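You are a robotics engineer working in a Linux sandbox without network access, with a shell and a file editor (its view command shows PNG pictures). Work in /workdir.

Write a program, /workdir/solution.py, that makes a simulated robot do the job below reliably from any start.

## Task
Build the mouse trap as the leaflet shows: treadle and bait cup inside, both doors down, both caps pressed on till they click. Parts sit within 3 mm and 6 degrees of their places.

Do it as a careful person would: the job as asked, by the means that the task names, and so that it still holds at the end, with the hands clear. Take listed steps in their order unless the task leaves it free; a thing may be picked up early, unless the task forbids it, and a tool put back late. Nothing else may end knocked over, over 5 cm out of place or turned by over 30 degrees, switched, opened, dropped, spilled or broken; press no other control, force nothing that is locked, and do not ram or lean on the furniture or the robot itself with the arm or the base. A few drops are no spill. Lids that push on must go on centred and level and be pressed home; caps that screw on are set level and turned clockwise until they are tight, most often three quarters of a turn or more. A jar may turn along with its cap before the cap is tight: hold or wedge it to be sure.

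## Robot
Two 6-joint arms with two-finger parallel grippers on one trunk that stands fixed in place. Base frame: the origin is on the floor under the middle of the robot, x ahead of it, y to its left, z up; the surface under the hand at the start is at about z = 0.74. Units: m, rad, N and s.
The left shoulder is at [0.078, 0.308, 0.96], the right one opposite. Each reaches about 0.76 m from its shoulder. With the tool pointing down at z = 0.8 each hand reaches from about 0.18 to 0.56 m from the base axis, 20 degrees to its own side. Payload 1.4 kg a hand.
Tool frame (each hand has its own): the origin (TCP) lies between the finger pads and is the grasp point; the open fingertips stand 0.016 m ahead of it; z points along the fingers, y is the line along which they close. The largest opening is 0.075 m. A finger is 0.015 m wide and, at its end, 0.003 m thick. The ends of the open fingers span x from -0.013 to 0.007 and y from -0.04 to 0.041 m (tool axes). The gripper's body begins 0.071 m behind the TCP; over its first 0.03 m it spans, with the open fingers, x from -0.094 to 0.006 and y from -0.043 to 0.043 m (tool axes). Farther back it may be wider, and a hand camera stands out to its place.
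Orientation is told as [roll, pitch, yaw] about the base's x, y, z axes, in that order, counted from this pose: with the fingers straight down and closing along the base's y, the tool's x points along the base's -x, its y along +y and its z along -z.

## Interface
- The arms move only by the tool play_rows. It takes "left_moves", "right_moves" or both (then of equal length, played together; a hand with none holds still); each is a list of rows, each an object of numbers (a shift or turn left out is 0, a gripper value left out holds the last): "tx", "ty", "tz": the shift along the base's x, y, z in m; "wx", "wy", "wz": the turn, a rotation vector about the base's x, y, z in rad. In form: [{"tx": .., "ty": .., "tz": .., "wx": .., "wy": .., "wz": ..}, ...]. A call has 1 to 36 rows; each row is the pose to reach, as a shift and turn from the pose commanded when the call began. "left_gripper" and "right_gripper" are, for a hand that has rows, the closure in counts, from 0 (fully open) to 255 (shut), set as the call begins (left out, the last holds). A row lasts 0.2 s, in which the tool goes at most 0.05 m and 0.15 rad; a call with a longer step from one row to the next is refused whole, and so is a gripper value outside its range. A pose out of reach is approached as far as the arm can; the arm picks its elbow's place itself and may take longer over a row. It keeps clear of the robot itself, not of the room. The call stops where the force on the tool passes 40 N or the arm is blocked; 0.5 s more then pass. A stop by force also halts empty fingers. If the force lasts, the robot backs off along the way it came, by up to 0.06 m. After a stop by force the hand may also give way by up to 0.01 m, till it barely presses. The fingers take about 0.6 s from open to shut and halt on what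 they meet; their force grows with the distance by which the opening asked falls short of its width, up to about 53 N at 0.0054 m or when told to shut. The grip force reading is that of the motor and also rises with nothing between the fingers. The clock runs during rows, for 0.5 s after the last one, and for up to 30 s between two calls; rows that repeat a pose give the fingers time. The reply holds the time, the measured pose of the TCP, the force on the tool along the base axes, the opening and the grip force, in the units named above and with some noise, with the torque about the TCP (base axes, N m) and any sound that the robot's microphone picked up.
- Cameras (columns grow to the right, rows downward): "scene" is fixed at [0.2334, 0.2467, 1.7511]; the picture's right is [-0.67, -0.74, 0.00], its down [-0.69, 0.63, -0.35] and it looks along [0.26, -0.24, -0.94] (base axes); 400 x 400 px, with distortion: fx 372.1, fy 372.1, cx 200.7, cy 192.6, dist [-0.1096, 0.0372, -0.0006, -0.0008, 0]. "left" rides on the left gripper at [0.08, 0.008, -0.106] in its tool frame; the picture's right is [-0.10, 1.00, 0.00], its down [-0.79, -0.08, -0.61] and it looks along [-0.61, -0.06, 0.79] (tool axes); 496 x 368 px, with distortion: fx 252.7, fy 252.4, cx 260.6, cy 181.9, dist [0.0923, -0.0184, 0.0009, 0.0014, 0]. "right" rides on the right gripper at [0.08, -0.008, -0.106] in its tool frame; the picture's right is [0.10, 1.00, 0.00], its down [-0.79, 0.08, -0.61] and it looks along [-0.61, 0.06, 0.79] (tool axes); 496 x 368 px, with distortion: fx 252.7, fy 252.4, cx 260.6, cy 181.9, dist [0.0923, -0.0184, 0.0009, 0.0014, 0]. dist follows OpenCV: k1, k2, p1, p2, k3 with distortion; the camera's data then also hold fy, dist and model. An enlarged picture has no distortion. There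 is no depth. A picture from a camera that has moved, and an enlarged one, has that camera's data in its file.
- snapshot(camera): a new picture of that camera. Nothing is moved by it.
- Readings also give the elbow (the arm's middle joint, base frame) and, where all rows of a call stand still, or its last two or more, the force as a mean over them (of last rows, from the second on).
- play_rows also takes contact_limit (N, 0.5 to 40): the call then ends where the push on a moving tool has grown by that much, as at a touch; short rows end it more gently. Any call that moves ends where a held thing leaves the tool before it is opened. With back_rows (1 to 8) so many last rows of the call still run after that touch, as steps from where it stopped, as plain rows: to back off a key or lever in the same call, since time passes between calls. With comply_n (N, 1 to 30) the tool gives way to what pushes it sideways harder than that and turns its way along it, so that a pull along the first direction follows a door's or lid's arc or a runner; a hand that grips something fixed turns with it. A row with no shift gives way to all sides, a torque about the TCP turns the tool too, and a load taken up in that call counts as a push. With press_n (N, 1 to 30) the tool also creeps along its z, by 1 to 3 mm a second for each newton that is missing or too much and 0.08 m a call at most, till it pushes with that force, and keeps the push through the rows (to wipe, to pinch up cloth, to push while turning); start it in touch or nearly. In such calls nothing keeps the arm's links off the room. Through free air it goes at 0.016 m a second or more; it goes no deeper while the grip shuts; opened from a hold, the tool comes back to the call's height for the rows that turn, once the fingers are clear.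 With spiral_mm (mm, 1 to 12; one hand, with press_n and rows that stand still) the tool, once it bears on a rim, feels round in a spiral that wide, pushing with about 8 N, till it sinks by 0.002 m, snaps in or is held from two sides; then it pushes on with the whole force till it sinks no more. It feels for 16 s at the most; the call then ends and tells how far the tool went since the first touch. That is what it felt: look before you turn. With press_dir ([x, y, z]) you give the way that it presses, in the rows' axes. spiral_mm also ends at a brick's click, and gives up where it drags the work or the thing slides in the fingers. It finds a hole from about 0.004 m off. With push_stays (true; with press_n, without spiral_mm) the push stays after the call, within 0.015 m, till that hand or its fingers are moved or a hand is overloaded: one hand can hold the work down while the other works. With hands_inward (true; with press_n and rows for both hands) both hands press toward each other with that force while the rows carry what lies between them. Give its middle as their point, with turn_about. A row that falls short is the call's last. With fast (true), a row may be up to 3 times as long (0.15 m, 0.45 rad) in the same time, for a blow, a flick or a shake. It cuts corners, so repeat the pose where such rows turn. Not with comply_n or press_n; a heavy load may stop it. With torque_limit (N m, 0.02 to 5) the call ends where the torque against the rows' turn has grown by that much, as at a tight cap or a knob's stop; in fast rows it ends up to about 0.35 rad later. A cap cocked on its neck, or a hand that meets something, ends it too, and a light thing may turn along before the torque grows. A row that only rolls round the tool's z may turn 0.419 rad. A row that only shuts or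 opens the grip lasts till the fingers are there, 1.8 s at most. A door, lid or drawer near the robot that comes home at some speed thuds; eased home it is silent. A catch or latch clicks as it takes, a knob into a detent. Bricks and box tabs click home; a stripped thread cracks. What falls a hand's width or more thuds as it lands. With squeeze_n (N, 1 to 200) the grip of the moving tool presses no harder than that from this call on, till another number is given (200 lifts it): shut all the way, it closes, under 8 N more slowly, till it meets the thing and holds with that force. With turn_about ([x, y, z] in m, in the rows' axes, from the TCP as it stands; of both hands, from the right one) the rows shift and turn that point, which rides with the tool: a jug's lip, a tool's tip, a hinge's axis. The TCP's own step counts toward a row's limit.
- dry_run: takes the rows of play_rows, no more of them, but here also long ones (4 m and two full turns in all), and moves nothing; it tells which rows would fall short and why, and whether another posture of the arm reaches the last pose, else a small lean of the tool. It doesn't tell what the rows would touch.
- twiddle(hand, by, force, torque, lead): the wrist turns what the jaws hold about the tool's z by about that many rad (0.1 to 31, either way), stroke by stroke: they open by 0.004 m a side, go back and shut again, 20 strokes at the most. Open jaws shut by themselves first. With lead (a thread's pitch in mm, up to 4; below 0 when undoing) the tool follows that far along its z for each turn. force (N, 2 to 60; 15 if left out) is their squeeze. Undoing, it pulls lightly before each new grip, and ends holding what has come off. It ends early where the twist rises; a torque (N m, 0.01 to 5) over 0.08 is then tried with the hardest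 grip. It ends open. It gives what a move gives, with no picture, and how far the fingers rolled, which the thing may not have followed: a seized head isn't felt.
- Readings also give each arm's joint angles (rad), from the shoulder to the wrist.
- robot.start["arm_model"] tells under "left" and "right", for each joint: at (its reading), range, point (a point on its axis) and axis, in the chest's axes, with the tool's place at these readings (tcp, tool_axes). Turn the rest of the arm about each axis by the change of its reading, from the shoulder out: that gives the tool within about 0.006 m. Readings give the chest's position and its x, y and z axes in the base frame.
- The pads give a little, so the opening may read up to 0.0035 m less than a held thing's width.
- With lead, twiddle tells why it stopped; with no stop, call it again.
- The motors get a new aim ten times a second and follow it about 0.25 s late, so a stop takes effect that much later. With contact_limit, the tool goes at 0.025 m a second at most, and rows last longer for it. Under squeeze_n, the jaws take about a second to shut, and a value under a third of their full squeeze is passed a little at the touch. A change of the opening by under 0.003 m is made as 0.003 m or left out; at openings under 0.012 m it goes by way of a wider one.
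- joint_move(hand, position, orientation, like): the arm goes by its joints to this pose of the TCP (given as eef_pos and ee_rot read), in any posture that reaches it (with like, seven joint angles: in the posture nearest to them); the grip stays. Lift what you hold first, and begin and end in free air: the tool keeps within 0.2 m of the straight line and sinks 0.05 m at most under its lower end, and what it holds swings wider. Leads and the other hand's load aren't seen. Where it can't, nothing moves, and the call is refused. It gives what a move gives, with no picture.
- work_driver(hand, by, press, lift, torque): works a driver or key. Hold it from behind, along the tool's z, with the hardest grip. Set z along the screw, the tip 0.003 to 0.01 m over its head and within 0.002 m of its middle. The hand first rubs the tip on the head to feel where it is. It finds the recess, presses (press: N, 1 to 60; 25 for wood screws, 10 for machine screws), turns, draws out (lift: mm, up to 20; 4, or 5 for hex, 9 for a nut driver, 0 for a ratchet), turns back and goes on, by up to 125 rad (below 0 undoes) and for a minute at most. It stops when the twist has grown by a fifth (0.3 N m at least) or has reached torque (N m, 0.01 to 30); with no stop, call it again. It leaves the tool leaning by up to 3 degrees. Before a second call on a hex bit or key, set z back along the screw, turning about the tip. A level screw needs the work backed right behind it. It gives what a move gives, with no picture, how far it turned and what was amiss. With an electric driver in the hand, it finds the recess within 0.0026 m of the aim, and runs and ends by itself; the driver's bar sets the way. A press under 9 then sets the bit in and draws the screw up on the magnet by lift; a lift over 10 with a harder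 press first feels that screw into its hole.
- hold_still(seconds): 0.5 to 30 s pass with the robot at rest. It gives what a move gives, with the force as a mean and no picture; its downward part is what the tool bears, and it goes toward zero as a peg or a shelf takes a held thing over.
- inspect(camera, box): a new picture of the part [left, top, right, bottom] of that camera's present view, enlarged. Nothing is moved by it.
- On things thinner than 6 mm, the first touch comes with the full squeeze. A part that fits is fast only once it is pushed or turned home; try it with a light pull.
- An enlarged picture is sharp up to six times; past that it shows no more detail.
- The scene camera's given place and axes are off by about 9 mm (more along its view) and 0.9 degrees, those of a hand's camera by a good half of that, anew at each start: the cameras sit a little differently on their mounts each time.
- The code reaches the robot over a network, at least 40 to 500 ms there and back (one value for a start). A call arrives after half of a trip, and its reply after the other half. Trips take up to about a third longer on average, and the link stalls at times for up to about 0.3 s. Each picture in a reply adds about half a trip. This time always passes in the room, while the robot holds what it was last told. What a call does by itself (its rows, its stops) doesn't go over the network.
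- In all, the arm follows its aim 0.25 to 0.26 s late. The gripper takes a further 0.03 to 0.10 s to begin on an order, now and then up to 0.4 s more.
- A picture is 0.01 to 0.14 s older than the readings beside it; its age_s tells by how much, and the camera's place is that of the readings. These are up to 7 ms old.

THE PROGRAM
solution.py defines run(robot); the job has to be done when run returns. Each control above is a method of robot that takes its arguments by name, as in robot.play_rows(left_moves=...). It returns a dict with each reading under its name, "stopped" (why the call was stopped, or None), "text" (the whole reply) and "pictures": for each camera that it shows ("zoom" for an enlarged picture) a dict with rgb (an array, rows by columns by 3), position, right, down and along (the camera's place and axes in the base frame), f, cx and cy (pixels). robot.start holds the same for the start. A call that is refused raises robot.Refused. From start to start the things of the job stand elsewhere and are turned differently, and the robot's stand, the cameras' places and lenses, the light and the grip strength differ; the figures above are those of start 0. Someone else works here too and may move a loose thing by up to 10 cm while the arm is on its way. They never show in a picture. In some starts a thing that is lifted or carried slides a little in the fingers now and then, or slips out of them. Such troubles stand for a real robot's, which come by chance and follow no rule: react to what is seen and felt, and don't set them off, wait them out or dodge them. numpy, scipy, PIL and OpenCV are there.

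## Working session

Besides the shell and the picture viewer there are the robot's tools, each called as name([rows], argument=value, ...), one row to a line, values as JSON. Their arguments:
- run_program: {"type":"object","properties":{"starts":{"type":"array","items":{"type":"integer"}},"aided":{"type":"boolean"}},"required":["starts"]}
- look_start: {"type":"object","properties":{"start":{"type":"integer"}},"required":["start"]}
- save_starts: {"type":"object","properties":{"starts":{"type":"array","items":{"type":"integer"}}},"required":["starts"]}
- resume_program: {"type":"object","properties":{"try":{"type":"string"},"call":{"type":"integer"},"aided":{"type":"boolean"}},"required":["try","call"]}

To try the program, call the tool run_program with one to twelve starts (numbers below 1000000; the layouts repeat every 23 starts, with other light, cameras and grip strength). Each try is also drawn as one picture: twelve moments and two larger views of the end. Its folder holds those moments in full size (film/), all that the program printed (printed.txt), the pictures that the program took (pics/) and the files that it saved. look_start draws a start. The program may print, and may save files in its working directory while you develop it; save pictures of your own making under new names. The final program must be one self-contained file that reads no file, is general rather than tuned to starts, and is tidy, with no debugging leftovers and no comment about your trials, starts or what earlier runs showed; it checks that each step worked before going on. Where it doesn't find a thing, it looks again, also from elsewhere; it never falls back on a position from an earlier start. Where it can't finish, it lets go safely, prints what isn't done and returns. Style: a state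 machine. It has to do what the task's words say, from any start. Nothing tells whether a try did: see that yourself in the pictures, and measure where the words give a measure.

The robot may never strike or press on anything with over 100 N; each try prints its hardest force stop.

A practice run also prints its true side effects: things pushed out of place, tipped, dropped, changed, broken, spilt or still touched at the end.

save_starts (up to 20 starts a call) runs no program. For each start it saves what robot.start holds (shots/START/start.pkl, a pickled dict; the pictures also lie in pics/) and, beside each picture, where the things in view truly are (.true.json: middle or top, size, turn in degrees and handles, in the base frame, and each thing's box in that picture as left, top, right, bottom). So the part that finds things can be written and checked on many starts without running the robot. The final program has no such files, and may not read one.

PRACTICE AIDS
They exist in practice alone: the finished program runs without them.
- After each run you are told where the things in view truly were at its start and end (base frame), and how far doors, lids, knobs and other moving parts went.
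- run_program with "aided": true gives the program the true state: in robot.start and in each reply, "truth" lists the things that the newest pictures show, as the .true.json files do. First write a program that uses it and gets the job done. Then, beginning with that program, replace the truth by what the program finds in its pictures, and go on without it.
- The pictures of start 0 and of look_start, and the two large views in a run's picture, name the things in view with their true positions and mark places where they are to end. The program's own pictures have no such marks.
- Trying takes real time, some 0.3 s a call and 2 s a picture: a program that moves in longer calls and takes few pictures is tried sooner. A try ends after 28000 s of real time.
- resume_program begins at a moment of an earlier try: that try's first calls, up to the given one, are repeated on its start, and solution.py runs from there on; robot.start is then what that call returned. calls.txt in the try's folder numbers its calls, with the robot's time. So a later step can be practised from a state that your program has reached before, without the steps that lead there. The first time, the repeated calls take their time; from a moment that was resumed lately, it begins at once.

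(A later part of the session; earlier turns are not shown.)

```bash
cd /workdir; cat src/e_kinds.py src/g_world.py
```

```text
# ---------------------------------------------------------------- the things of the job

LEANS = (-36, -15, 0, 12, 24, 36, 46, 54, 62)
HALF_TURN, UNHOOKED = turn(2, np.pi), 3


class Grip:
    """A way to hold a spot of that width. G is the tool's pose in the thing's frame; cost tells how awkward it is.

    after is the grip that it becomes when the closing fingers turn the thing into line with them.
    """

    def __init__(self, G, width, cost=0.0, after=None):
        self.G, self.width, self.cost, self.after = G, width, cost, after or self


def grips(point, yaws, width, cost=0.0, leans=LEANS):
    """Grips from above. point is (x, y, height of the fingertips); lengths in mm, angles in degrees."""
    found = []
    for yaw in yaws:
        for lean in leans:
            G = tool_pose(np.array(point) * MM, yaw * DEG, lean * DEG) @ inv(PAD)
            tips = apply(G, gripper_shape(0).corners[0])[:, 2].min()
            found.append(Grip(shift(z=point[2] * MM - tips) @ G, width * MM, cost + ((lean - 8) / 40) ** 2))
    return found


def skewed(straight, tilts=(), twists=(), follows=1.0):
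    """These grips and, for more reach, the same tilted sideways or twisted about the upright by so many degrees.

    The closing fingers take the thing along by all of a twist, and by the share follows of a tilt.
    """
    found = list(straight)
    for grip in straight:
        frame = flat(*(grip.G @ PAD)[:3, 3], np.arctan2(-grip.G[0, 1], grip.G[1, 1]))
        for (axis, angle), sign in product([(0, tilt) for tilt in tilts] + [(2, twist) for twist in twists], (-1, 1)):
            G, left = (frame @ turn(axis, share * sign * angle * DEG) @ inv(frame) @ grip.G for share in (1, 1 - follows))
            after = grip if axis or follows == 1 else Grip(left, grip.width + 3 * MM) if follows else None
            found.append(Grip(G, grip.width, grip.cost + 0.8 + angle / 30, after))
    return found


def pinched(kind, T):
    """Grips from above on a fallen thing, each across an axis that is about level."""
    up, found = T[2, :3], []
    for point, axis, width in kind.pinches:
        axis = unit(np.cross(Z, up)) if kind.round and axis is Y and abs(up[2]) < 0.97 else axis
        for y in (axis, -axis) if abs(axis @ up) < 0.6 else ():
            x = unit(np.cross(y, up))
            for lean in (-36, -31, -24, -12, 5, 24, 36, 43, 49):
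                G = pose(np.c_[x, y, np.cross(x, y)], np.array(point) * MM) @ tool_pose((0, 0, 0), 0, lean * DEG) @ inv(PAD)
                sunk = max(TABLE_Z + 1.5 * MM - lowest(gripper_shape((width + 20) * MM, False), T @ G), 0)
                if sunk < 8 * MM:
                    found.append(Grip(shift(*sunk * up) @ G, width * MM, 80 * sunk + 2 * (axis @ up) ** 2))
    return found


def fingertip(tool):
    """The lowest corner of the shut fingers' ends."""
    return min(apply(tool, np.vstack(gripper_shape(0).corners[0:8:4])), key=lambda corner: corner[2])


def touches(kind, T):
    """Grips of no width, to drag a thing: the shut fingertips are hooked over its far edge, or only set on its top."""
    found = []

    def free(point):
        return kind.shape.distance(apply(inv(T), [point]))[0] > 2.5 * MM

    for top in apply(T, np.array(kind.tops) * MM) + kind.round * kind.shape.high[0] * Z:
        hooked = free(top)
        for yaw, lean, roll in product(range(-160, 161, 20), (0, 20, 40, 55, 66), (-85, -45, 0, 45, 85)):
            tool = tool_pose((0, 0, 0), yaw * DEG, lean * DEG) @ turn(2, roll * DEG)
            if ((lean or not roll) and lean - abs(roll) / 3 < 42 and free(top + 4 * MM * Z)
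                    and not (hooked and (lean > 60 or free(top - 0.012 * tool[:3, 2] * [1, 1, 0])))):
                cost = lean / 60 + abs(roll) / 150 + UNHOOKED * (not hooked)
                found.append(Grip(inv(T) @ shift(*(top - fingertip(tool))) @ tool, 0, cost))
    return found


@lru_cache(maxsize=None)
def snug(shape, grip, way):
    """The least opening at which the gripper comes off a thing that it holds by this grip, going that way."""
    poses = [shift(*np.multiply(way, distance)) @ grip.G for distance in (0, 0.007, 0.016)]
    for opening in np.arange(grip.width + 2 * MM, OPEN, 3 * MM) if grip.width else [0]:
        if all(apart(gripper_shape(opening), G, shape, np.eye(4), -0.5 * MM) for G in poses):
            return opening - 2 * MM
    return np.inf


class Look:
    """Redness, blueness and lightness against the table's, their spread, and the solids that have this colour.

    A highlight takes the colour up to the share gloss of the way to white.
    """

    def __init__(self, colour, spread, gloss=0.0, solids=slice(None)):
        self.colour, self.spread, self.gloss, self.solids = np.float32(colour), np.float32(spread), gloss, solids


class Kind:
    """A sort of thing. It is the same folds times in a turn, and its origin rests that many mm above the table.

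    holds are its grips when it stands. pinches, each a point, an axis and a width in mm, serve when it has fallen.
    tops are spots by which it can be dragged; a round thing has its middle there.
    """

    def __init__(self, name, shape, folds=1, look=None, holds=(), pinches=(), tops=(), rest=0.0, squeeze=200, berth=4.0):
        self.name, self.shape, self.folds, self.look = name, shape, folds, look
        self.grips, self.pinches, self.tops = holds, pinches, tops
        self.rest, self.squeeze, self.berth = TABLE_Z + rest * MM, squeeze, berth * MM
        self.turns, self.round = turn(2, np.arange(folds) * 2 * np.pi / folds), folds > 2
        self.patch = shape.corners[look.solids] if look else None

    def stands(self, T):
        return T[2, 2] > 0.985 and abs(T[2, 3] - self.rest) < 5 * MM

    def levelled(self, T):
        return flat(*T[:2, 3], self.rest, yaw_of(T))

    def at_rest(self, T):
        """A measured pose without the errors that the table rules out."""
        if self.stands(T):
            return self.levelled(T)
        return laid(self.shape, T) if lowest(self.shape, T) < TABLE_Z + 3 * MM else T

    def like(self, T, other):
        """Pose T in the like turn that is nearest to another pose."""
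        return min(T @ self.turns, key=lambda turned: gap(turned, other)[1])


FRAME = Kind("robot's frame", frame_shape(), berth=11)
RACK = Kind("door rack", rack_shape())
LEAFLET = Kind("leaflet", leaflet_shape(), 1, Look((-0.2, 0.22, 0.6), (0.06, 0.1, 0.25), 0, slice(1)), berth=15)
BOARD = Kind("board", board_shape(), 1, Look((-0.08, -0.03, 0.44), (0.06, 0.09, 0.15), 0.5, slice(1)),
             [grip for y in (-POST_Y, POST_Y) for grip in grips((0, y, 42), range(0, 360, 30), 6, 0, (5, 30, 50))],
             rest=BOARD_TOP, berth=2.5)
DOOR = Kind("door", door_shape(), 2, Look((0.72, 0.1, -0.15), (0.2, 0.2, 0.35), 0.4, slice(1, 2)),
            grips((0, 0, 86), [90], 12, 0.9) + grips((0, 0, 89.7), [0], 39.2),
            [((0, 0, 99), Y, 39.2), ((0, 0, 76), Y, 62), ((0, 0, 50), Y, 62)],
            list(product((-1, 1), (-18, 18), (15, 65))), rest=6)
GUIDE = Kind("guide", guide_shape(), 2, Look((-0.8, -0.13, -0.5), (0.13, 0.15, 0.3), 0.8),
             skewed(grips((0, 0, 57), [90], 16) + grips((0, -22, 57), [90], 16, 0.5, LEANS[-3:]), [12], [25, 40]),
             [((0, -31.3, 40), Y, 10.2), ((0, 31.3, 40), Y, 10.2), ((0, 0, 68), X, 16)],
             list(product((-8, 8), (-22, 22), [68])), berth=6)
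TREADLE = Kind("treadle", treadle_shape(), 1, Look((-0.09, -0.7, 0.3), (0.1, 0.22, 0.3), 0.4, slice(2)),
               skewed(grips((1, 0, 10), [0, 180], 4) + grips((1, 0, 17), [0, 180], 4, 0.3, LEANS[-3:]), [], [25])
               + grips((1, 0, 10), [90, 270], 22, 0.3) + grips((1, 0, 17), [90, 270], 22, 0.6, LEANS[-3:]),
               [((0, 0, 4.7), X, 52), ((0, 0, 4.7), Y, 38)])
CUP = Kind("cup", cup_shape(), 24, Look((-0.5, 0.7, -0.4), (0.16, 0.18, 0.35), 0.4),
           grips((0, 0, 10), [0], 24), [((0, 0, 14), Y, 24), ((0, 0, 12), Z, 24)], [(0, 0, 12)], squeeze=20)
TUNNEL = Kind("tunnel", tunnel_shape(), 2, Look((-0.19, 0.19, 0.04), (0.07, 0.08, 0.2), 0.3),
              skewed([grip for x in (-52, -35, -18, 18, 35) for grip in grips((x, 0, 36), [0], 56, (x / 60) ** 2)],
                     [9, 17], follows=0.5),
              [((x, 0, 35), Y, 56) for x in (-50, 0, 50)],
              [(a * x, b * y, TUNNEL_TOP) for x, y in ((50, 36), (40, 19)) for a in (-1, 1) for b in (-1, 1)])
HANDLE = Kind("handle", handle_shape(), 2, Look((-0.25, 0.26, 0.25), (0.07, 0.09, 0.25), 1, slice(1)),
              skewed(grips((0, 0, 21), [90], 12.9), [20, 35, 50], [25], follows=0) + grips((0, 0, 13), [0], 47.9, 0.6),
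              [((0, 0, 22), Y, 47.9), ((0, 0, 32), Z, 12.9), ((0, -33, 1.5), X, 18), ((0, 33, 1.5), X, 18)])
CAP = Kind("cap", cap_shape(), 24, Look((-0.17, 0.19, -0.8), (0.08, 0.1, 0.3), 0.3),
           grips((0, 0, 2.5), [0], 15), [((0, 0, 11), Y, 15), ((0, 0, 5), Y, 15), ((0, 0, 8), Z, 16)], [(0, 0, 8)])
PARTS = DOOR, GUIDE, TREADLE, CUP, TUNNEL, HANDLE, CAP


class Seat:
    """A part's place on the board, in mm. The part is lined up gate mm above it, just clear of what it meets."""

    def __init__(self, kind, place, gate):
        self.kind, self.T, self.gate = kind, shift(*np.array(place) * MM), gate * MM

    def takes(self, local):
        """Whether a part at this pose on the board sits in the seat."""
        middle = shift(*self.kind.shape.points.mean(0))
        distance, angle = gap(local @ middle, self.kind.like(self.T, local) @ middle)
        return distance < 3 * MM and (np.arccos(min(local[2, 2], 1)) if self.kind.round else angle) < 5 * DEG


LEAFLET_STEPS = ([Seat(TREADLE, (FORK_X - AXLE_X, 0, 0), 12.5), Seat(CUP, (RING_X, 0, 0), 10.5)]
                 + [Seat(GUIDE, (x, 0, 0), 14.5) for x in (-GUIDE_X, GUIDE_X)]
                 + [Seat(TUNNEL, (0, 0, 0), GUIDE_TOP + 3.5)]
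                 + [Seat(DOOR, (x, 0, 0), GUIDE_TOP + 3.5) for x in (-GUIDE_X, GUIDE_X)]
                 + [Seat(HANDLE, (0, 0, TUNNEL_TOP), POST_TOP - TUNNEL_TOP + 3.5)]
                 + [Seat(CAP, (0, y, TUNNEL_TOP + PLATE_TOP), 13.5) for y in (-POST_Y, POST_Y)])
TRAP = Kind("trap", joined([(BOARD.shape, np.eye(4))] + [(seat.kind.shape, seat.T) for seat in LEAFLET_STEPS]), berth=8)


class Thing:
    """A thing at world pose T. stand is the rack that holds it, and quality tells how well it last fitted."""

    def __init__(self, kind, T):
        self.kind, self.shape, self.T, self.stand, self.quality = kind, kind.shape, T, None, 0.0

    def fallen(self):
        return self.T[2, 2] < 0.87


# ---------------------------------------------------------------- what stands where

SAFE_Z = TABLE_Z + 0.11
TUCKED = np.array([0, -0.15, 1.75, 1.2, 0, 0])
BARE_HAND = [(gripper_shape(OPEN), np.eye(4))]


def resting(heading):
    return np.r_[heading, REST[1:]]


def clears_table(gripper, T):
    """Whether the fingers are above the table, and the camera well above it."""
    return lowest(gripper, T) > TABLE_Z + MM and apply(T, gripper.corners[-1])[:, 2].min() > TABLE_Z + 0.008


def arms_apart(name, q, other, other_q):
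    distances = np.linalg.norm(balls(name, q)[..., None, :] - balls(other, other_q), axis=-1)
    return (distances - RADII - RADII[:, None]).min() > 0.025


class World:
    """The table and all that is known to stand on it.

    built maps each filled seat to its part's pose on the board, whose shape takes the part in. lost are parts that
    may have fallen, at their last known poses. missed are sightings that proved false, and ghosts did so twice.
    """

    def __init__(self):
        self.table, self.frame, self.board = Table(), Thing(FRAME, np.eye(4)), None
        self.things, self.built, self.lost, self.missed, self.ghosts = [self.frame], {}, [], [], []

    def of(self, *kinds):
        return [thing for thing in self.things if thing.kind in kinds]

    def near(self, T):
        return [part for part in self.of(*PARTS) if np.linalg.norm(part.T[:2, 3] - T[:2, 3]) < 0.16]

    def open_seats(self):
        return [seat for seat in LEAFLET_STEPS if seat not in self.built]

    def missing(self):
        """The kinds of the parts that are still needed and not found, once for each part."""
        wanted = [seat.kind for seat in self.open_seats()]
        return [kind for kind in PARTS for _ in range(wanted.count(kind) - len(self.of(kind)))]

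    def add(self, kind, T):
        thing = Thing(kind, T)
        self.things.append(thing)
        if kind is DOOR and kind.stands(T):
            thing.stand = self.add(RACK, T)
        return thing

    def move(self, thing, T):
        for one in filter(None, (thing, thing.stand)):
            one.T = T

    def forget(self, thing):
        self.things = [one for one in self.things if one not in (thing, thing.stand)]

    def lose(self, thing):
        self.forget(thing)
        self.lost.append(thing)

    def miss(self, thing):
        """Takes in that a part is not where it was seen."""
        if not thing.kind.stands(thing.T):
            return self.lose(thing)
        self.forget(thing)
        again = any(one.kind is thing.kind and gap(one.T, thing.T)[0] < 0.015 for one in self.missed)
        (self.ghosts if again else self.missed).append(thing)

    def presume_fallen(self):
        """Takes the missing parts for fallen ones, each near the place where one like it was last missed."""
        self.ghosts = []
        for kind in self.missing():
            last = [thing for thing in self.missed if thing.kind is kind][-1:]
            self.missed = [thing for thing in self.missed if thing not in last]
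            self.lost += last or [Thing(kind, None)]

    def assembly(self, without=None):
        parts = [(seat.kind.shape, T) for seat, T in self.built.items() if seat is not without]
        return joined([(BOARD.shape, np.eye(4))] + parts)

    def build_in(self, seat, local):
        self.built[seat] = seat.kind.like(seat.T, local)
        self.board.shape = self.assembly()

    def reopen(self, seat):
        self.lose(Thing(seat.kind, self.board.T @ self.built.pop(seat)))
        self.board.shape = self.assembly()

    def in_way(self, name, q, bodies, skip=(), margin=0.0, wall=0.02):
        """The things that the arm at q comes too near to. bodies are (shape, pose in the tool frame), gripper first.

        The table and the walls count as the robot's frame, which cannot be moved either.
        """
        tool, centres, radii = forward(name, q), balls(name, q)[:ARM_BALLS], RADII[:ARM_BALLS] + margin
        bodies = [(shape, tool @ at) for shape, at in bodies]
        corners = np.vstack([apply(T, shape.hull) for shape, T in bodies])
        if (corners[:, 2].min() < TABLE_Z + margin or apply(tool, bodies[0][0].corners[-1])[:, 2].min() < TABLE_Z + 0.008
                or self.table.inside(corners)[1].min() < wall + margin or (self.table.inside(centres)[1] < radii).any()):
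            return [self.frame]
        things = [thing for thing in self.things if thing not in skip]
        middles = np.array([thing.T[:3, :3] @ thing.shape.middle + thing.T[:3, 3] for thing in things])[:, None]
        reach = np.array([thing.shape.size / 2 + thing.kind.berth + margin for thing in things])
        by_hand = np.linalg.norm(middles - corners, axis=2).min(1) < reach + 0.05
        by_arm = (np.linalg.norm(middles - centres, axis=2) - radii).min(1) < reach
        return [thing for thing, hand_near, arm_near in zip(things, by_hand, by_arm) if (
            hand_near and any(not apart(shape, T, thing.shape, thing.T, margin + thing.kind.berth) for shape, T in bodies)
            or arm_near and thing is not self.frame and (thing.shape.distance(apply(inv(thing.T), centres)) < radii).any())]

    def grazed(self, thing, T, poses):
        """The things that a load comes too near to when it goes from pose T through these poses."""
        for other in self.things:
            berth = other.kind.berth + 3 * MM
            if other not in (thing, thing.stand) and not all(apart(thing.shape, P, other.shape, other.T, berth) for P in poses):
                if (apart(thing.shape, T, other.shape, other.T, berth)
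                        or not all(apart(thing.shape, P, other.shape, other.T, -MM) for P in poses)):
                    yield other

    def parking(self, name):
        """The posture in which an arm waits: drawn in, and turned as far outward as the walls allow."""
        postures = map(resting, np.linspace(-0.7, 0.5, 7))
        return next((q for q in postures if not self.in_way(name, q, BARE_HAND, margin=0.025)), resting(0))

    def route(self, hand, start, goal, other):
        """Joint angles to pass on a clear way from start to goal, or None."""
        name, bodies = hand.name, hand.bodies()
        skip, floor = [hand.load], SAFE_Z + 0.04 if self.missing() else SAFE_Z - 0.025
        ends = forward(name, np.array([start, goal]))
        floor = min([floor] + [lowest(shape, T @ at) - 0.005 for shape, at in bodies for T in ends])
        close = set(self.in_way(name, start, bodies, skip))

        def clear(q, margin):
            T = forward(name, q)
            gone, left = np.linalg.norm(T[:3, 3] - ends[:, :3, 3], axis=1)
            hit = set(self.in_way(name, q, bodies, skip, min(margin, 0.2 * min(gone, left) - 0.003), 0.012))
            return (min(lowest(shape, T @ at) for shape, at in bodies) > floor
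                    and arms_apart(name, q, other.name, other.joints()) and not (hit - close if gone < 0.06 else hit))

        raised = [inverse(name, shift(z=z) @ ends) for z in (0.025, 0.06)]
        tucked = [[q + np.r_[inward, share * (TUCKED - q)[1:4], 0, 0] for q in (start, goal)]
                  for inward in (0, 0.25) for share in (0.1, 0.2, 0.4, 0.7, 1)]
        ways = [[*via, goal] for via in [[]] + [via for via in raised if hand.allows(via).all()] + tucked]
        for margin in 0.016, 0.002:
            for way in ways:
                if all(clear(q, margin) for a, b in zip([start] + way, way)
                       for q in np.linspace(a, b, int((np.abs(b - a) * [2, 2, 2, 1, 1, 0.6]).max() / 0.1) + 2)[1:]):
                    return way
        return None

    def lowered(self, hand, way):
        """The same way with the load only just above what stands under it, so that it cannot fall far."""
        tools, bodies = forward(hand.name, np.array(hand.steps(way, 0.02, hand.joints()))), hand.bodies()
        floors = tools[:, 2, 3].copy()
        for k, T in enumerate(tools[1:-1], 1):
            for q in inverse(hand.name, np.array([shift(z=-depth) @ T for depth in np.arange(0.01, 0.2, 0.01)])):
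                if not hand.allows(q) or self.in_way(hand.name, q, bodies, [hand.load], 0.014):
                    break
                floors[k] -= 0.01
        rows = np.arange(len(tools))
        ramps = floors - 0.02 * np.maximum(np.abs(rows[:, None] - rows) - 1, 0)
        tools[:, 2, 3] = np.minimum(tools[:, 2, 3], ramps.max(1))
        return inverse(hand.name, tools)

    def on_board(self, thing):
        return not apart(thing.shape, thing.T, TRAP.shape, self.board.T, 2 * MM)

    def room(self, shape, poses, others):
        """How far a shape at each of these poses stays from the others and from the table's edges, seen from above."""
        cell, corner = 0.004, np.array([-0.1, -1.0])
        cells = np.dstack(np.mgrid[:325, :500]) * cell + corner
        free = np.uint8(np.minimum(*self.table.inside(cells)) > 0.01)
        for other in others:
            for corners in other.shape.corners:
                ij = np.int32(np.rint((apply(other.T, corners)[:, :2] - corner) / cell))
                cv2.fillConvexPoly(free, cv2.convexHull(ij[:, ::-1].copy()), 0)
        distance = cv2.distanceTransform(free, cv2.DIST_L2, 5) * cell
        counts = ((shape.high - shape.low) / 0.02).astype(int) + 2
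        points = np.stack(np.meshgrid(*map(np.linspace, shape.low, shape.high, counts))).reshape(3, -1)
        ij = np.rint((poses[:, :2, :3] @ points + poses[:, :2, 3:] - corner[:, None]) / cell).astype(int)
        return distance[ij[:, 0].clip(0, 324), ij[:, 1].clip(0, 499)].min(1)
```

```bash
cd /workdir; cat src/f_find.py; cat dev/t35.py dev/t12.py dev/wl.py
```

```text
# ---------------------------------------------------------------- finding things

GOOD_FIT = 0.45
FINE, COARSE = (5, 3.5, 2.5, 1.5, 1), (12, 10, 8, 6, 4, 2.5, 1.5, 1)
WOOD_SPREAD, WHITE = np.float32([0.06, 0.065, 0.28]), np.float32([-0.24, 0.27, 0.75])


def commonest_brown(colours):
    colours = colours[::len(colours) // 4000 + 1]
    trials = colours[::len(colours) // 80 + 1]
    alike = np.linalg.norm((trials[:, None] - colours) / WOOD_SPREAD, axis=2) < 1.2
    best = np.argmax(alike.sum(1) * np.clip(trials[:, 0] / 0.15, 0.05, 1))
    return np.median(colours[np.linalg.norm((colours - trials[best]) / WOOD_SPREAD, axis=1) < 2], axis=0)


class Table:
    """The rectangle round all of the table top that was seen. Its own x points away from the robot."""

    def __init__(self):
        self.start_anew()

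    def start_anew(self):
        self.cells = np.zeros((0, 2), np.float32)

    def take_in(self, view, camera):
        x, y = np.mgrid[0:1.2:0.005, -1:1:0.005]
        points = apply(inv(camera), np.dstack([x, y, np.full(x.shape, TABLE_Z)]))
        uv = view.pixels(points)
        colours, seen = sample(view.tints(1.0), uv), view.shows(uv) & (points[..., 2] > 0)
        wood = commonest_brown(colours[seen & (x > 0.25) & (np.hypot(x, y) < 0.8)])
        top = np.uint8(seen & (np.linalg.norm((colours - wood) / WOOD_SPREAD, axis=2) < 2.8))
        top = cv2.morphologyEx(top, cv2.MORPH_OPEN, np.ones((7, 7)))
        _, labels, stats, _ = cv2.connectedComponentsWithStats(cv2.dilate(top, np.ones((9, 9))))
        self.include(np.dstack([x, y])[(labels == 1 + np.argmax(stats[1:, 4])) & (top > 0)])

    def include(self, cells):
        self.cells = cv2.convexHull(np.float32(np.vstack([self.cells, cells])))[:, 0]
        yaws = np.arange(-90, 90) * DEG
        spans = np.ptp(self.cells @ [np.cos(yaws), np.sin(yaws)], axis=0)
        self.T = turn(2, yaws[np.argmin(spans * np.roll(spans, 90) + 0.01 * spans)])
        self.low, self.high = (self.cells @ self.T[:2, :2]).min(0), (self.cells @ self.T[:2, :2]).max(0)

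    def inside(self, points):
        """How far points lie within the front edge, and within the other three, where walls stand."""
        u, v = np.moveaxis(points[..., :2] @ self.T[:2, :2], -1, 0)
        return u - self.low[0], np.minimum(self.high[0] - u, np.minimum(v - self.low[1], self.high[1] - v))


def on_table(T, mm, degrees, slack=1.5):
    """Prior for a thing at world pose T that may be elsewhere on the table, but hardly above it or tilted."""
    upright = carried(pose(T[:3, :3]))
    return upright.T @ belief((mm, mm, slack), (0.4 * slack, 0.4 * slack, degrees)) @ upright


def loose(kind, T, mm, degrees):
    """Prior for a loose part that was last seen at world pose T."""
    spin = 0.5 if kind.round else degrees
    return on_table(T, mm, spin) if kind.stands(T) else belief(0.6 * mm, (degrees, degrees, spin))


class Sight:
    """A view of the table from a camera whose pose is known, to be searched for things.

    The known things are left out of the search. The bases are searched, but not taken for the table.
    """

    def __init__(self, view, camera, table, known=(), bases=()):
        self.view, self.camera, self.back, self.table = view, camera, inv(camera), table
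        self.covered, self.screens, self.maps = view.blind.copy(), [], {}
        for thing in known:
            self.cover(thing.shape, thing.T)
        uv = np.dstack(np.meshgrid(*(np.arange(0, n, 4) for n in view.size)))
        ground = self.ground(uv, TABLE_Z)
        taken = sum((silhouette(view, base.shape.corners, self.back @ base.T) for base in bases), self.covered)
        top = (np.minimum(*table.inside(ground)) > 0) & (taken[::4, ::4] == 0)
        self.wood = commonest_brown(view.tints(1.0)[::4, ::4][top]) if top.sum() > 50 else None
        self.scale = view.f / np.median(apply(self.back, ground[top])[:, 2]) if top.any() else view.f
        over = [np.minimum(*table.inside(self.ground(uv, TABLE_Z + z))) > -0.02 for z in (0, 0.09)]
        self.over = cv2.resize(np.uint8(over[0] | over[1]), view.size.tolist(), interpolation=cv2.INTER_NEAREST)

    def ground(self, uv, z):
        """Where the rays of these pixels come down to height z."""
        rays = self.view.rays(uv) @ self.camera[:3, :3].T
        return self.camera[:3, 3] + rays * (z - self.camera[2, 3]) / np.minimum(rays[..., 2:], -1e-3)

    def cover(self, shape, T):
        self.covered |= cv2.dilate(silhouette(self.view, shape.corners, self.back @ T), np.ones((3, 3)))
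        self.screens.append((shape, self.back @ T, 0.5 * MM))

    def evidence(self, kind, gloss):
        """For each pixel: near 1 for the kind's colour, near -1 for the table's, 0 where something covers it."""
        if (kind, gloss) not in self.maps:
            colours = self.view.tints(round(2.5 * MM * self.scale) + 1 if kind is TUNNEL else 1.0) - self.wood
            off, shine = ((colour - kind.look.colour) / kind.look.spread for colour in (colours, WHITE))
            if gloss:
                off -= np.clip(cv2.transform(off, shine[None]) / (shine @ shine), 0, gloss)[..., None] * shine
            own, wood = (np.exp(-0.5 * cv2.transform(d * d, np.ones((1, 3)))) for d in (off, colours / WOOD_SPREAD))
            self.maps[kind, gloss] = (own - wood - 0.004) / (own + wood + 0.012) * (kind is LEAFLET or self.over)
        return self.maps[kind, gloss] * (1 - self.covered)

    def shade(self, kind, T, evidence, reach):
        """Slides the kind's coloured patch over the evidence; returns its best score and the pose there."""
        C = apply(self.back @ T, np.vstack(kind.patch))
        uv = self.view.pixels(C)
        if C[:, 2].min() < 0.03 or np.ptp(uv, axis=0).max() > 2 * self.view.size[0]:
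            return 0.0, T
        step = int(np.ptp(uv, axis=0).max() / 60) + 1
        low, size = uv.min(0).astype(int) - 3 * step, (np.ptp(uv, axis=0).astype(int) // step + 7) * step
        reach = (int(reach) // step + 1) * step
        mask, around = (cv2.resize(np.float32(image), None, fx=1 / step, fy=1 / step, interpolation=cv2.INTER_AREA)
                        for image in (silhouette(self.view, kind.patch, self.back @ T, low, size),
                                      window(evidence, low - reach, low + size + reach)))
        rim = cv2.dilate(mask, np.ones((7, 7))) - cv2.dilate(mask, np.ones((3, 3)))
        score = (cv2.matchTemplate(around, mask / (mask.sum() + 1), cv2.TM_CCORR)
                 - cv2.matchTemplate(np.maximum(around, 0), 0.7 * rim / (rim.sum() + 1), cv2.TM_CCORR))
        _, best, _, at = cv2.minMaxLoc(score)
        return best, self.moved(T, apply(self.camera, C.mean(0)), step * np.array(at) - reach)

    def moved(self, T, point, offset):
        """Pose T slid over the table so that a point of it moves by offset in the picture."""
        return shift(*(self.ground(self.view.pixels(apply(self.back, point)) + offset, point[2]) - point)) @ T

    def spots(self, kind, evidence):
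        """Patches of the kind's colour, first those of its size with the table all round: where they lie, and their extent."""
        corners, found = np.vstack(kind.patch), []
        _, labels, stats, centres = cv2.connectedComponentsWithStats(cv2.dilate(np.uint8(evidence > 0.4), np.ones((3, 3))))
        for label, ((x, y, w, h, area), centre) in enumerate(zip(stats, centres)):
            if area < 25 or not label:
                continue
            place = self.ground(centre, kind.rest + corners[:, 2].mean())
            full = np.sort(np.ptp(corners, axis=0))[1:].prod() * (self.view.f / apply(self.back, place)[2]) ** 2
            if min(self.table.inside(place)) > -0.04 and area > 0.08 * full:
                box = np.s_[max(y - 6, 0):y + h + 6, max(x - 6, 0):x + w + 6]
                inner, outer = (cv2.dilate(np.uint8(labels[box] == label), np.ones((size, size))) for size in (5, 13))
                mass, ringed = np.maximum(evidence[box], 0)[inner > 0].sum(), np.mean(evidence[box][outer > inner] < -0.6)
                found.append((min(mass / full, 1) / max(area / full / 3, 1) * (0.1 + ringed ** 2), place, max(w, h)))
        return [spot[1:] for spot in sorted(found, key=lambda spot: -spot[0])[:6]]

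    def judge(self, kind, T, evidence):
        """Lays the kind's edges on the picture near pose T; returns how well edges and colour agree, and the pose."""
        view, shape = self.view, kind.shape
        offset, _ = slide(view, shape, self.back @ T, (3 * MM + 0.04 * shape.size) * self.scale + 2, self.screens, 1.5)
        T = self.moved(T, apply(T, shape.points.mean(0)), offset)
        match = fit([view], shape, self.back @ T, on_table(T, 5, 1 if kind.round else 6), self.screens, (4, 2.5, 1.5))
        T = self.camera @ match.T
        colour = self.shade(kind, T, evidence, 0)[0]
        front, walls = self.table.inside(T[:3, 3])
        return (match.quality * min(1, match.count / 12) + 0.5 * colour) * (colour > 0.1 and front > -0.005 and walls > 0.035), T

    def guesses(self, kind, place, extent, evidence):
        """The poses in which the kind's patch covers a spot best."""
        yaws = [0] if kind.round else np.arange(0, 360 / kind.folds, 10) * DEG
        if kind is LEAFLET:
            yaws = yaw_of(self.table.T) + np.arange(-130, -40, 10) * DEG
        reach, middle = max(extent / 2, 0.3 * kind.shape.size * self.scale), np.vstack(kind.patch).mean(0)
        tried = [self.shade(kind, flat(*place[:2], kind.rest, yaw) @ shift(*-middle[:2]), evidence, reach)
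                 for yaw in yaws]
        scores = np.array([score for score, _ in tried])
        peaks = (scores >= np.maximum(np.roll(scores, 1), np.roll(scores, -1))) & (scores > max(0.08, scores.max() / 2))
        return [self.shade(kind, tried[k][1], evidence, reach / 3)[1] for k in np.argsort(-scores) if peaks[k]][:4]

    def bare(self, thing):
        """Whether the bare table shows where this thing should be."""
        kind = thing.kind
        if self.wood is None or not kind.stands(thing.T):
            return False
        evidence, T = self.evidence(kind, kind.look.gloss), thing.T
        return self.shade(kind, T, evidence, 0)[0] < -0.5 and self.shade(kind, T, evidence, 8 * MM * self.scale)[0] < 0

    def search(self, kind):
        """The pose of the likeliest thing of this kind that is not yet covered, or None."""
        best = 0.76, None
        for gloss in sorted({0, kind.look.gloss}) if self.wood is not None else ():
            evidence = self.evidence(kind, gloss)
            for place, extent in self.spots(kind, evidence):
                judged = [self.judge(kind, T, evidence) for T in self.guesses(kind, place, extent, evidence)]
                best = max([best] + judged, key=lambda one: one[0])
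                if best[0] > 1.0:
                    return best[1]
        return best[1]


def attitudes(kind):
    """Turns in which a fallen thing may lie: on each of the largest faces round it, or leaning in any way."""
    if kind.round:
        ups = turn(1, np.arange(0, 181, 15) * DEG)[:, :3, 2]
    else:
        hull = ConvexHull(kind.shape.hull)
        a, b, c = np.moveaxis(hull.points[hull.simplices], 1, 0)
        height, angle = np.linspace(-0.98, 0.98, 56), np.arange(56) * 2.4
        ups = []
        for up in [Z, *-hull.equations[np.argsort(-np.linalg.norm(np.cross(b - a, c - a), axis=1))[:20], :3],
                   *np.c_[np.cos(angle), np.sin(angle), np.tan(np.arcsin(height))] * np.sqrt(1 - height ** 2)[:, None]]:
            if all((kind.turns[:, :3, :3] @ up @ other).max() < 0.985 for other in ups):
                ups.append(up)
    step = np.clip(0.02 / kind.shape.size, 12 * DEG, 20 * DEG)
    return [turn(2, yaw) @ pose(Rotation.align_vectors([Z], [up])[0].as_matrix())
            for up in ups for yaw in np.arange(0, 2 * np.pi, step)]


class Hunt:
    """Searches several close sights at once for a part that may lie in any way, on the table or on the board."""

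    def __init__(self, kind, sights, things):
        self.kind, self.sights, self.middle = kind, sights, np.vstack(kind.patch).mean(0)
        self.evidence = [(sight.evidence(kind, 0) + sight.evidence(kind, kind.look.gloss)) / 2 for sight in sights]
        self.views = [sight.view.placed(sight.camera) for sight in sights]
        self.screens = [(thing.shape, thing.T, 0.5 * MM) for thing in things]
        self.scale = np.mean([sight.scale for sight in sights])

    def spots(self, near):
        """Points over the table round near at which two sights or more show the kind's colour, and none the table."""
        grid = np.mgrid[-0.16:0.16:0.004, -0.16:0.16:0.004, 0.004:0.11:0.004].T.reshape(-1, 80, 3) + [*near[:2], TABLE_Z]
        size, slack = np.linalg.norm(np.ptp(np.vstack(self.kind.patch), axis=0)), int(7 * MM * self.scale) + 1
        seen = np.array([sample(cv2.dilate(evidence, np.ones((slack, slack))), uv) * sight.view.shows(uv)
                         for sight, evidence in zip(self.sights, self.evidence)
                         for uv in [sight.view.pixels(apply(sight.back, grid))]])
        votes = np.sort(np.maximum(seen, 0), axis=0)[:-1].sum(0) * (seen.min(0) > -0.8)
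        votes *= np.minimum(*self.sights[0].table.inside(grid)) > -0.01
        votes, grid = votes.ravel(), grid.reshape(-1, 3)
        while (blurred := gaussian_filter(votes.reshape(-1, 80, 80), 0.2 * size / 0.004, mode="constant")).max() > 0.005:
            close = np.linalg.norm(grid - grid[np.argmax(blurred)], axis=1) < 0.7 * size
            spot = np.average(grid[close], axis=0, weights=votes[close] + 1e-9)
            votes[np.linalg.norm(grid - spot, axis=1) < 0.6 * size + 0.015] = 0
            yield spot

    def shaded(self, T, reach):
        """How well the kind's patch can cover its colour within reach of pose T, and the pose at which it does."""
        spot, A, b, total = apply(T, self.middle), 0.02 * np.eye(3), np.zeros(3), 0
        for sight, evidence in zip(self.sights, self.evidence):
            score, moved = sight.shade(self.kind, T, evidence, reach * self.scale)
            point = apply(moved, self.middle)
            ray = unit(point - sight.camera[:3, 3])
            across = max(score, 0) * (np.eye(3) - np.outer(ray, ray))
            A, b, total = A + across, b + across @ (point - spot), total + score
        T = shift(*np.linalg.solve(A, b)) @ T
        return total / len(self.sights), max(T, laid(self.kind.shape, T), key=lambda T: T[2, 3])

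    def promise(self, T):
        return np.mean([slide(view, self.kind.shape, T, 4 * MM * self.scale, self.screens, 3.0)[1] for view in self.views])

    def judged(self, T):
        """The merit of the fit that begins at pose T, its quality and its pose."""
        kind, shape = self.kind, self.kind.shape
        prior = belief(8, (15, 15, 0.5 if kind.round else 15))
        for widths in (16, 11, 8), (6, 4, 3):
            T = fit(self.views, shape, T, prior, self.screens, widths).T
        matches = [fit([view], shape, T, belief(1.2, 1), self.screens, FINE[1:]) for view in self.views]
        count, agree = np.sum([(match.count, match.count * match.quality) for match in matches], axis=0)
        colour = self.shaded(T, 0)[0]
        likely = colour > 0.1 and count > 30 and lowest(shape, T) > TABLE_Z - 4 * MM
        return likely * (agree - 0.35 * count) * (0.5 + colour), agree / max(count, 1), T

    def search(self, near, likely=()):
        """The pose of the part, or None. The likely poses are tried besides those that the colours suggest."""
        best = max([(0, 0, None)] + [self.judged(T) for T in likely], key=lambda one: one[0])
        needed = min(1500 * self.kind.shape.size, 100)
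        for spot in islice(self.spots(near), 5):
            tried = [self.shaded(shift(*spot) @ R @ shift(*-self.middle), 0.25 * self.kind.shape.size)
                     for R in attitudes(self.kind)]
            tried = sorted(tried, key=lambda one: -one[0])[:len(tried) if self.kind is DOOR else 300]
            tried = sorted(tried, key=lambda one: -one[0] - 2 * self.promise(one[1]))[:40]
            best = max([best] + [self.judged(T) for _, T in tried], key=lambda one: one[0])
            if best[0] > 1.5 * needed and best[1] > GOOD_FIT + 0.2:
                break
        return best[2] if best[0] > needed and best[1] > GOOD_FIT + 0.05 else None


def blind_arm(view, camera, name, q):
    """Marks where an arm stands in another camera's view."""
    gripper = silhouette(view, gripper_shape(OPEN).corners, inv(camera) @ forward(name, q))
    view.blind |= cv2.dilate(gripper, np.ones((15, 15)))
    for centre, radius in zip(apply(inv(camera), balls(name, q)), RADII[:ARM_BALLS]):
        if centre[2] > radius:
            size = radius * view.f * np.linalg.norm(centre) / centre[2] ** 2
            cv2.circle(view.blind, np.rint(view.pixels(centre)).astype(int).tolist(), int(size), 1, -1)
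exec(open('/workdir/dev/wl.py').read())
W,hands,P,cal=world(10)
cap=min(W.of(CAP),key=lambda t:t.T[0,3])
for x in (0.18,0.175,0.17,0.165,0.16,0.155):
    cap.T[0,3]=x;t=time.time();out=[]
    for g in CAP.grips:
        h=P.hold(hands[1],cap,g,cap.T)
        if h: out.append('%.0f:y%.0f c%.1f'%(np.arcsin(-g.G[0,2]*-1)/DEG,yaw_of(h.T)/DEG,h.cost))
    print(x,out,'%.0fs'%(time.time()-t))
cap.T[0,3]=0.17
for g in CAP.grips:
    st=P.strains(hands[1],CAP,cap.T,g);print('%.0f'%(np.arcsin(g.G[0,2])/DEG),' '.join('-' if not np.isfinite(s) else ('O' if P.hold_at(hands[1],cap,g,cap.T@CAP.turns[k],None) else 'x') for k,s in enumerate(st)))
print(W.table.inside(cap.T[:3,3]))
# offline planner with drops: t12.py KIND N layouts...
exec(open('/workdir/dev/wl.py').read())
kindname,N=sys.argv[1],int(sys.argv[2]);S=[int(a) for a in sys.argv[3:]] or range(23)
def stable(kind):
    hull=ConvexHull(kind.shape.hull);com=kind.shape.skin.mean(0);out=[]
    eq=np.unique(hull.equations.round(3),axis=0)
    for e in eq:
        foot=com-(e[:3]@com+e[3])*e[:3]
        if (hull.equations[:,:3]@foot+hull.equations[:,3]).max()<3e-4:
            P=kind.shape.hull[np.abs(kind.shape.hull@e[:3]+e[3])<6e-4];P=P-P.mean(0);sv=np.linalg.svd(P)[1] if len(P)>2 else [0,0]
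            if sv[1]/np.sqrt(len(P))>0.0019: out.append(-e[:3])
    return out
def rest_pose(kind,xy,rng,W,up=None):
    ups=[u for u in stable(kind) if u[2]<0.9] if kind is not DOOR else [DOOR_LYING[2,:3]]
    if kind is TUNNEL: ups=[Z]
    if kind is GUIDE: ups=[X]
    up=ups[rng.integers(len(ups))] if up is None else up
    R=turn(2,rng.uniform(0,7))@pose(Rotation.align_vectors([Z],[up])[0].as_matrix())
    for r in np.arange(0,0.2,0.004):
        for a in rng.uniform(0,7,6):
            T=laid(kind.shape,shift(xy[0]+r*np.cos(a),xy[1]+r*np.sin(a))@R@shift(*-kind.shape.middle))
            if all(apart(kind.shape,T,o.shape,o.T,0.5*MM) for o in W.things) and min(v.min() for v in W.table.inside(apply(T,kind.shape.hull)))>0.005 and apart(kind.shape,T,TRAP.shape,W.board.T,0.5*MM): return T
def topple(kind,T):
    if kind is DOOR: return T
    R=toppled(kind.shape,T);com=kind.shape.skin.mean(0);R=shift(*(apply(T,com)-apply(R,com))[:2])@R
    return kind.levelled(R) if R[2,2]>0.95 else R
def step(W,hands,P,cal,drop=None):
    for x in hands: x.q=REST.copy();x.load=None
    mv=P.next_move()
    if not mv: return None
    a,b=mv
    if b.track:
        out=' DRAG:%s%.0f/%d%s'%(a.hand.name[0],np.arccos(-(a.T@a.grip.G)[2,2])/DEG,len(b.track),b.track[-1][:2,3].round(2))+'r%.0f'%(np.arcsin((a.T@a.grip.G)[2,1])/DEG);a.thing.T=b.T;return out
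    th=a.thing;h=a.hand;o=[x for x in hands if x is not h][0];o.q=W.parking(o.name)
    rt='';h.width=a.opening
    if W.route(h,h.joints(),a.way[-1],o) is None: rt+='!a'
    h.q=a.way[-5]-cal.error(h.name,a.way[-5]);h.load=th;h.hold=inv(a.grip.after.G);h.width=a.grip.width
    way=W.route(h,a.way[-1],b.way[-1],o);low=None
    if way is None: rt+='!b'
    else:
        low=forward(h.name,W.lowered(h,[*a.upper,*way,*([] if b.seat else b.way[:-6:-1])]))@h.hold
        if not np.isfinite(low).all(): rt+='!nan'
        if W.table.inside(low[:,:3,3])[0].min()<0.01: rt+='!edge'
        if kindname=='none': rt+='h%.0f'%(np.median([lowest(th.shape,T) for T in low])*1000-740)
    out=' %s:%s%.0f%s%s'%(th.kind.name[:3],h.name[0].upper(),np.arccos(-a.grip.G[2,2])/DEG,'(%.1f,%.1f)'%(a.cost,b.cost) if max(a.cost,b.cost)>2.5 else '',rt)
    th.stand=None
    if drop is not None and th.kind.name==kindname and low is not None:
        W.forget(th);T=rest_pose(th.kind,apply(low[drop.integers(len(low))],th.shape.middle),drop,W);W.add(th.kind,T)
        return out+' DROP[%.2f %.2f up%s]'%(*T[:2,3],T[2,:3].round(0).astype(int))
    if b.swung: out+='~%.0f'%(np.arccos(-b.swung.grip.G[2,2])/DEG);b=b.onward
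    if b.seat: W.forget(th); W.build_in(b.seat,b.local)
    else:
        out+='>'
        if th is W.board: th.T=b.T;P.board_moves+=1
        else: th.T=topple(th.kind,b.T)
    return out
def clone(W,hands):
    V=copy(W);V.things=[copy(t) for t in W.things];V.built=dict(W.built)
    m={id(a):b for a,b in zip(W.things,V.things)}
    for t in V.things: t.stand=t.stand and m[id(t.stand)]
    V.board,V.frame=m[id(W.board)],m[id(W.frame)];return V,Planner(V,hands)
def cached(s):
    f=f'/workdir/dev/sv/{s}.{kindname}.state'
    W,hands,P,cal=world(s)
    if os.path.exists(f):
        things,built=pickle.load(open(f,'rb'));W.things=[W.frame];KK={**K,'door rack':RACK}
        for n,T in things:
            if n!='door rack':
                th=W.add(KK[n],T)
                if n=='board': W.board=th
        for k,T in built: W.build_in(LEAFLET_STEPS[k],T)
        return W,hands,P,cal
    while W.open_seats()[0].kind.name!=kindname:
        if not step(W,hands,P,cal): return None
    pickle.dump(([(t.kind.name,t.T) for t in W.things[1:] if t.kind is not RACK or True],[(LEAFLET_STEPS.index(st),T) for st,T in W.built.items()]),open(f,'wb'))
    return W,hands,P,cal
if __name__=='__main__':
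  for s in S:
    t0=time.time()
    if kindname=='none':
        W,hands,P,cal=world(s);out='';n=0
        while W.open_seats() and n<25:
            r=step(W,hands,P,cal);n+=1
            if not r: out+=' STUCK';break
            out+=r
        print(s,'%.0fs'%(time.time()-t0),out,flush=True);continue
    c=cached(s)
    if not c: print(s,'no start');continue
    W0,hands,P0,cal=c
    for k in range(N):
        t0=time.time();W,P=clone(W0,hands);rng=np.random.default_rng(s*100+k);out='';n=0;dropped=False
        which=k%2 if kindname in('door','guide','cap') else 0;nb=len(W.built)
        while W.open_seats() and W.open_seats()[0].kind.name==kindname:
            r=step(W,hands,P,cal,rng if not dropped and len(W.built)-nb==which else None);n+=1
            if not r or n>9:
                out+=' STUCK';pickle.dump(([(t.kind.name,t.T) for t in W.things[1:]],[(LEAFLET_STEPS.index(st),T) for st,T in W.built.items()]),open(f'/workdir/dev/sv/stuck_{kindname}_{s}_{k}.pkl','wb'));break
            dropped|='DROP' in r;out+=r
        print(s,k,'%.0fs'%(time.time()-t0),out,flush=True)
exec(open('/workdir/dev/lib.py').read())
K={k.name:k for k in PARTS+(BOARD,LEAFLET)}
class R: pass
def world(s):
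    d=pickle.load(open(f'/workdir/dev/sv/{s}.pkl','rb'));r=R();r.start=d['start'];cal=Calibration(np.eye(4));hands=[Hand(r,n,cal) for n in SIDE]
    for h in hands: h.q=REST.copy()
    W=World();f=f'/workdir/dev/sv/{s}.room'
    if not os.path.exists(f):
        w=View(d['whole']);tb=Table();tb.take_in(w,w.T);v=stitched(d['whole'],d['tiles']);si=Sight(v,v.T,tb);L=si.search(LEAFLET);si.cover(LEAFLET.shape,L);B=si.search(BOARD)
        tB=truepose([t for t in d['things'] if 'board' in t['name']][0]);T=inv(v.T)@B
        m=fit([v],BOARD.shape,T,belief(15,1),widths=(4,3,2,1.2,1));cam=tB@inv(m.T);tb=Table();tb.take_in(w,cam)
        pickle.dump((tb.cells,Sight(v,cam,tb).search(LEAFLET)),open(f,'wb'))
    cells,L=pickle.load(open(f,'rb'));W.table.include(cells);W.add(LEAFLET,L)
    for t in d['things']:
        k=K.get(t['name'].split()[-1])
        if k and k is not LEAFLET:
            th=W.add(k,truepose(t))
            if k is BOARD: W.board=th
    return W,hands,Planner(W,hands),cal
```

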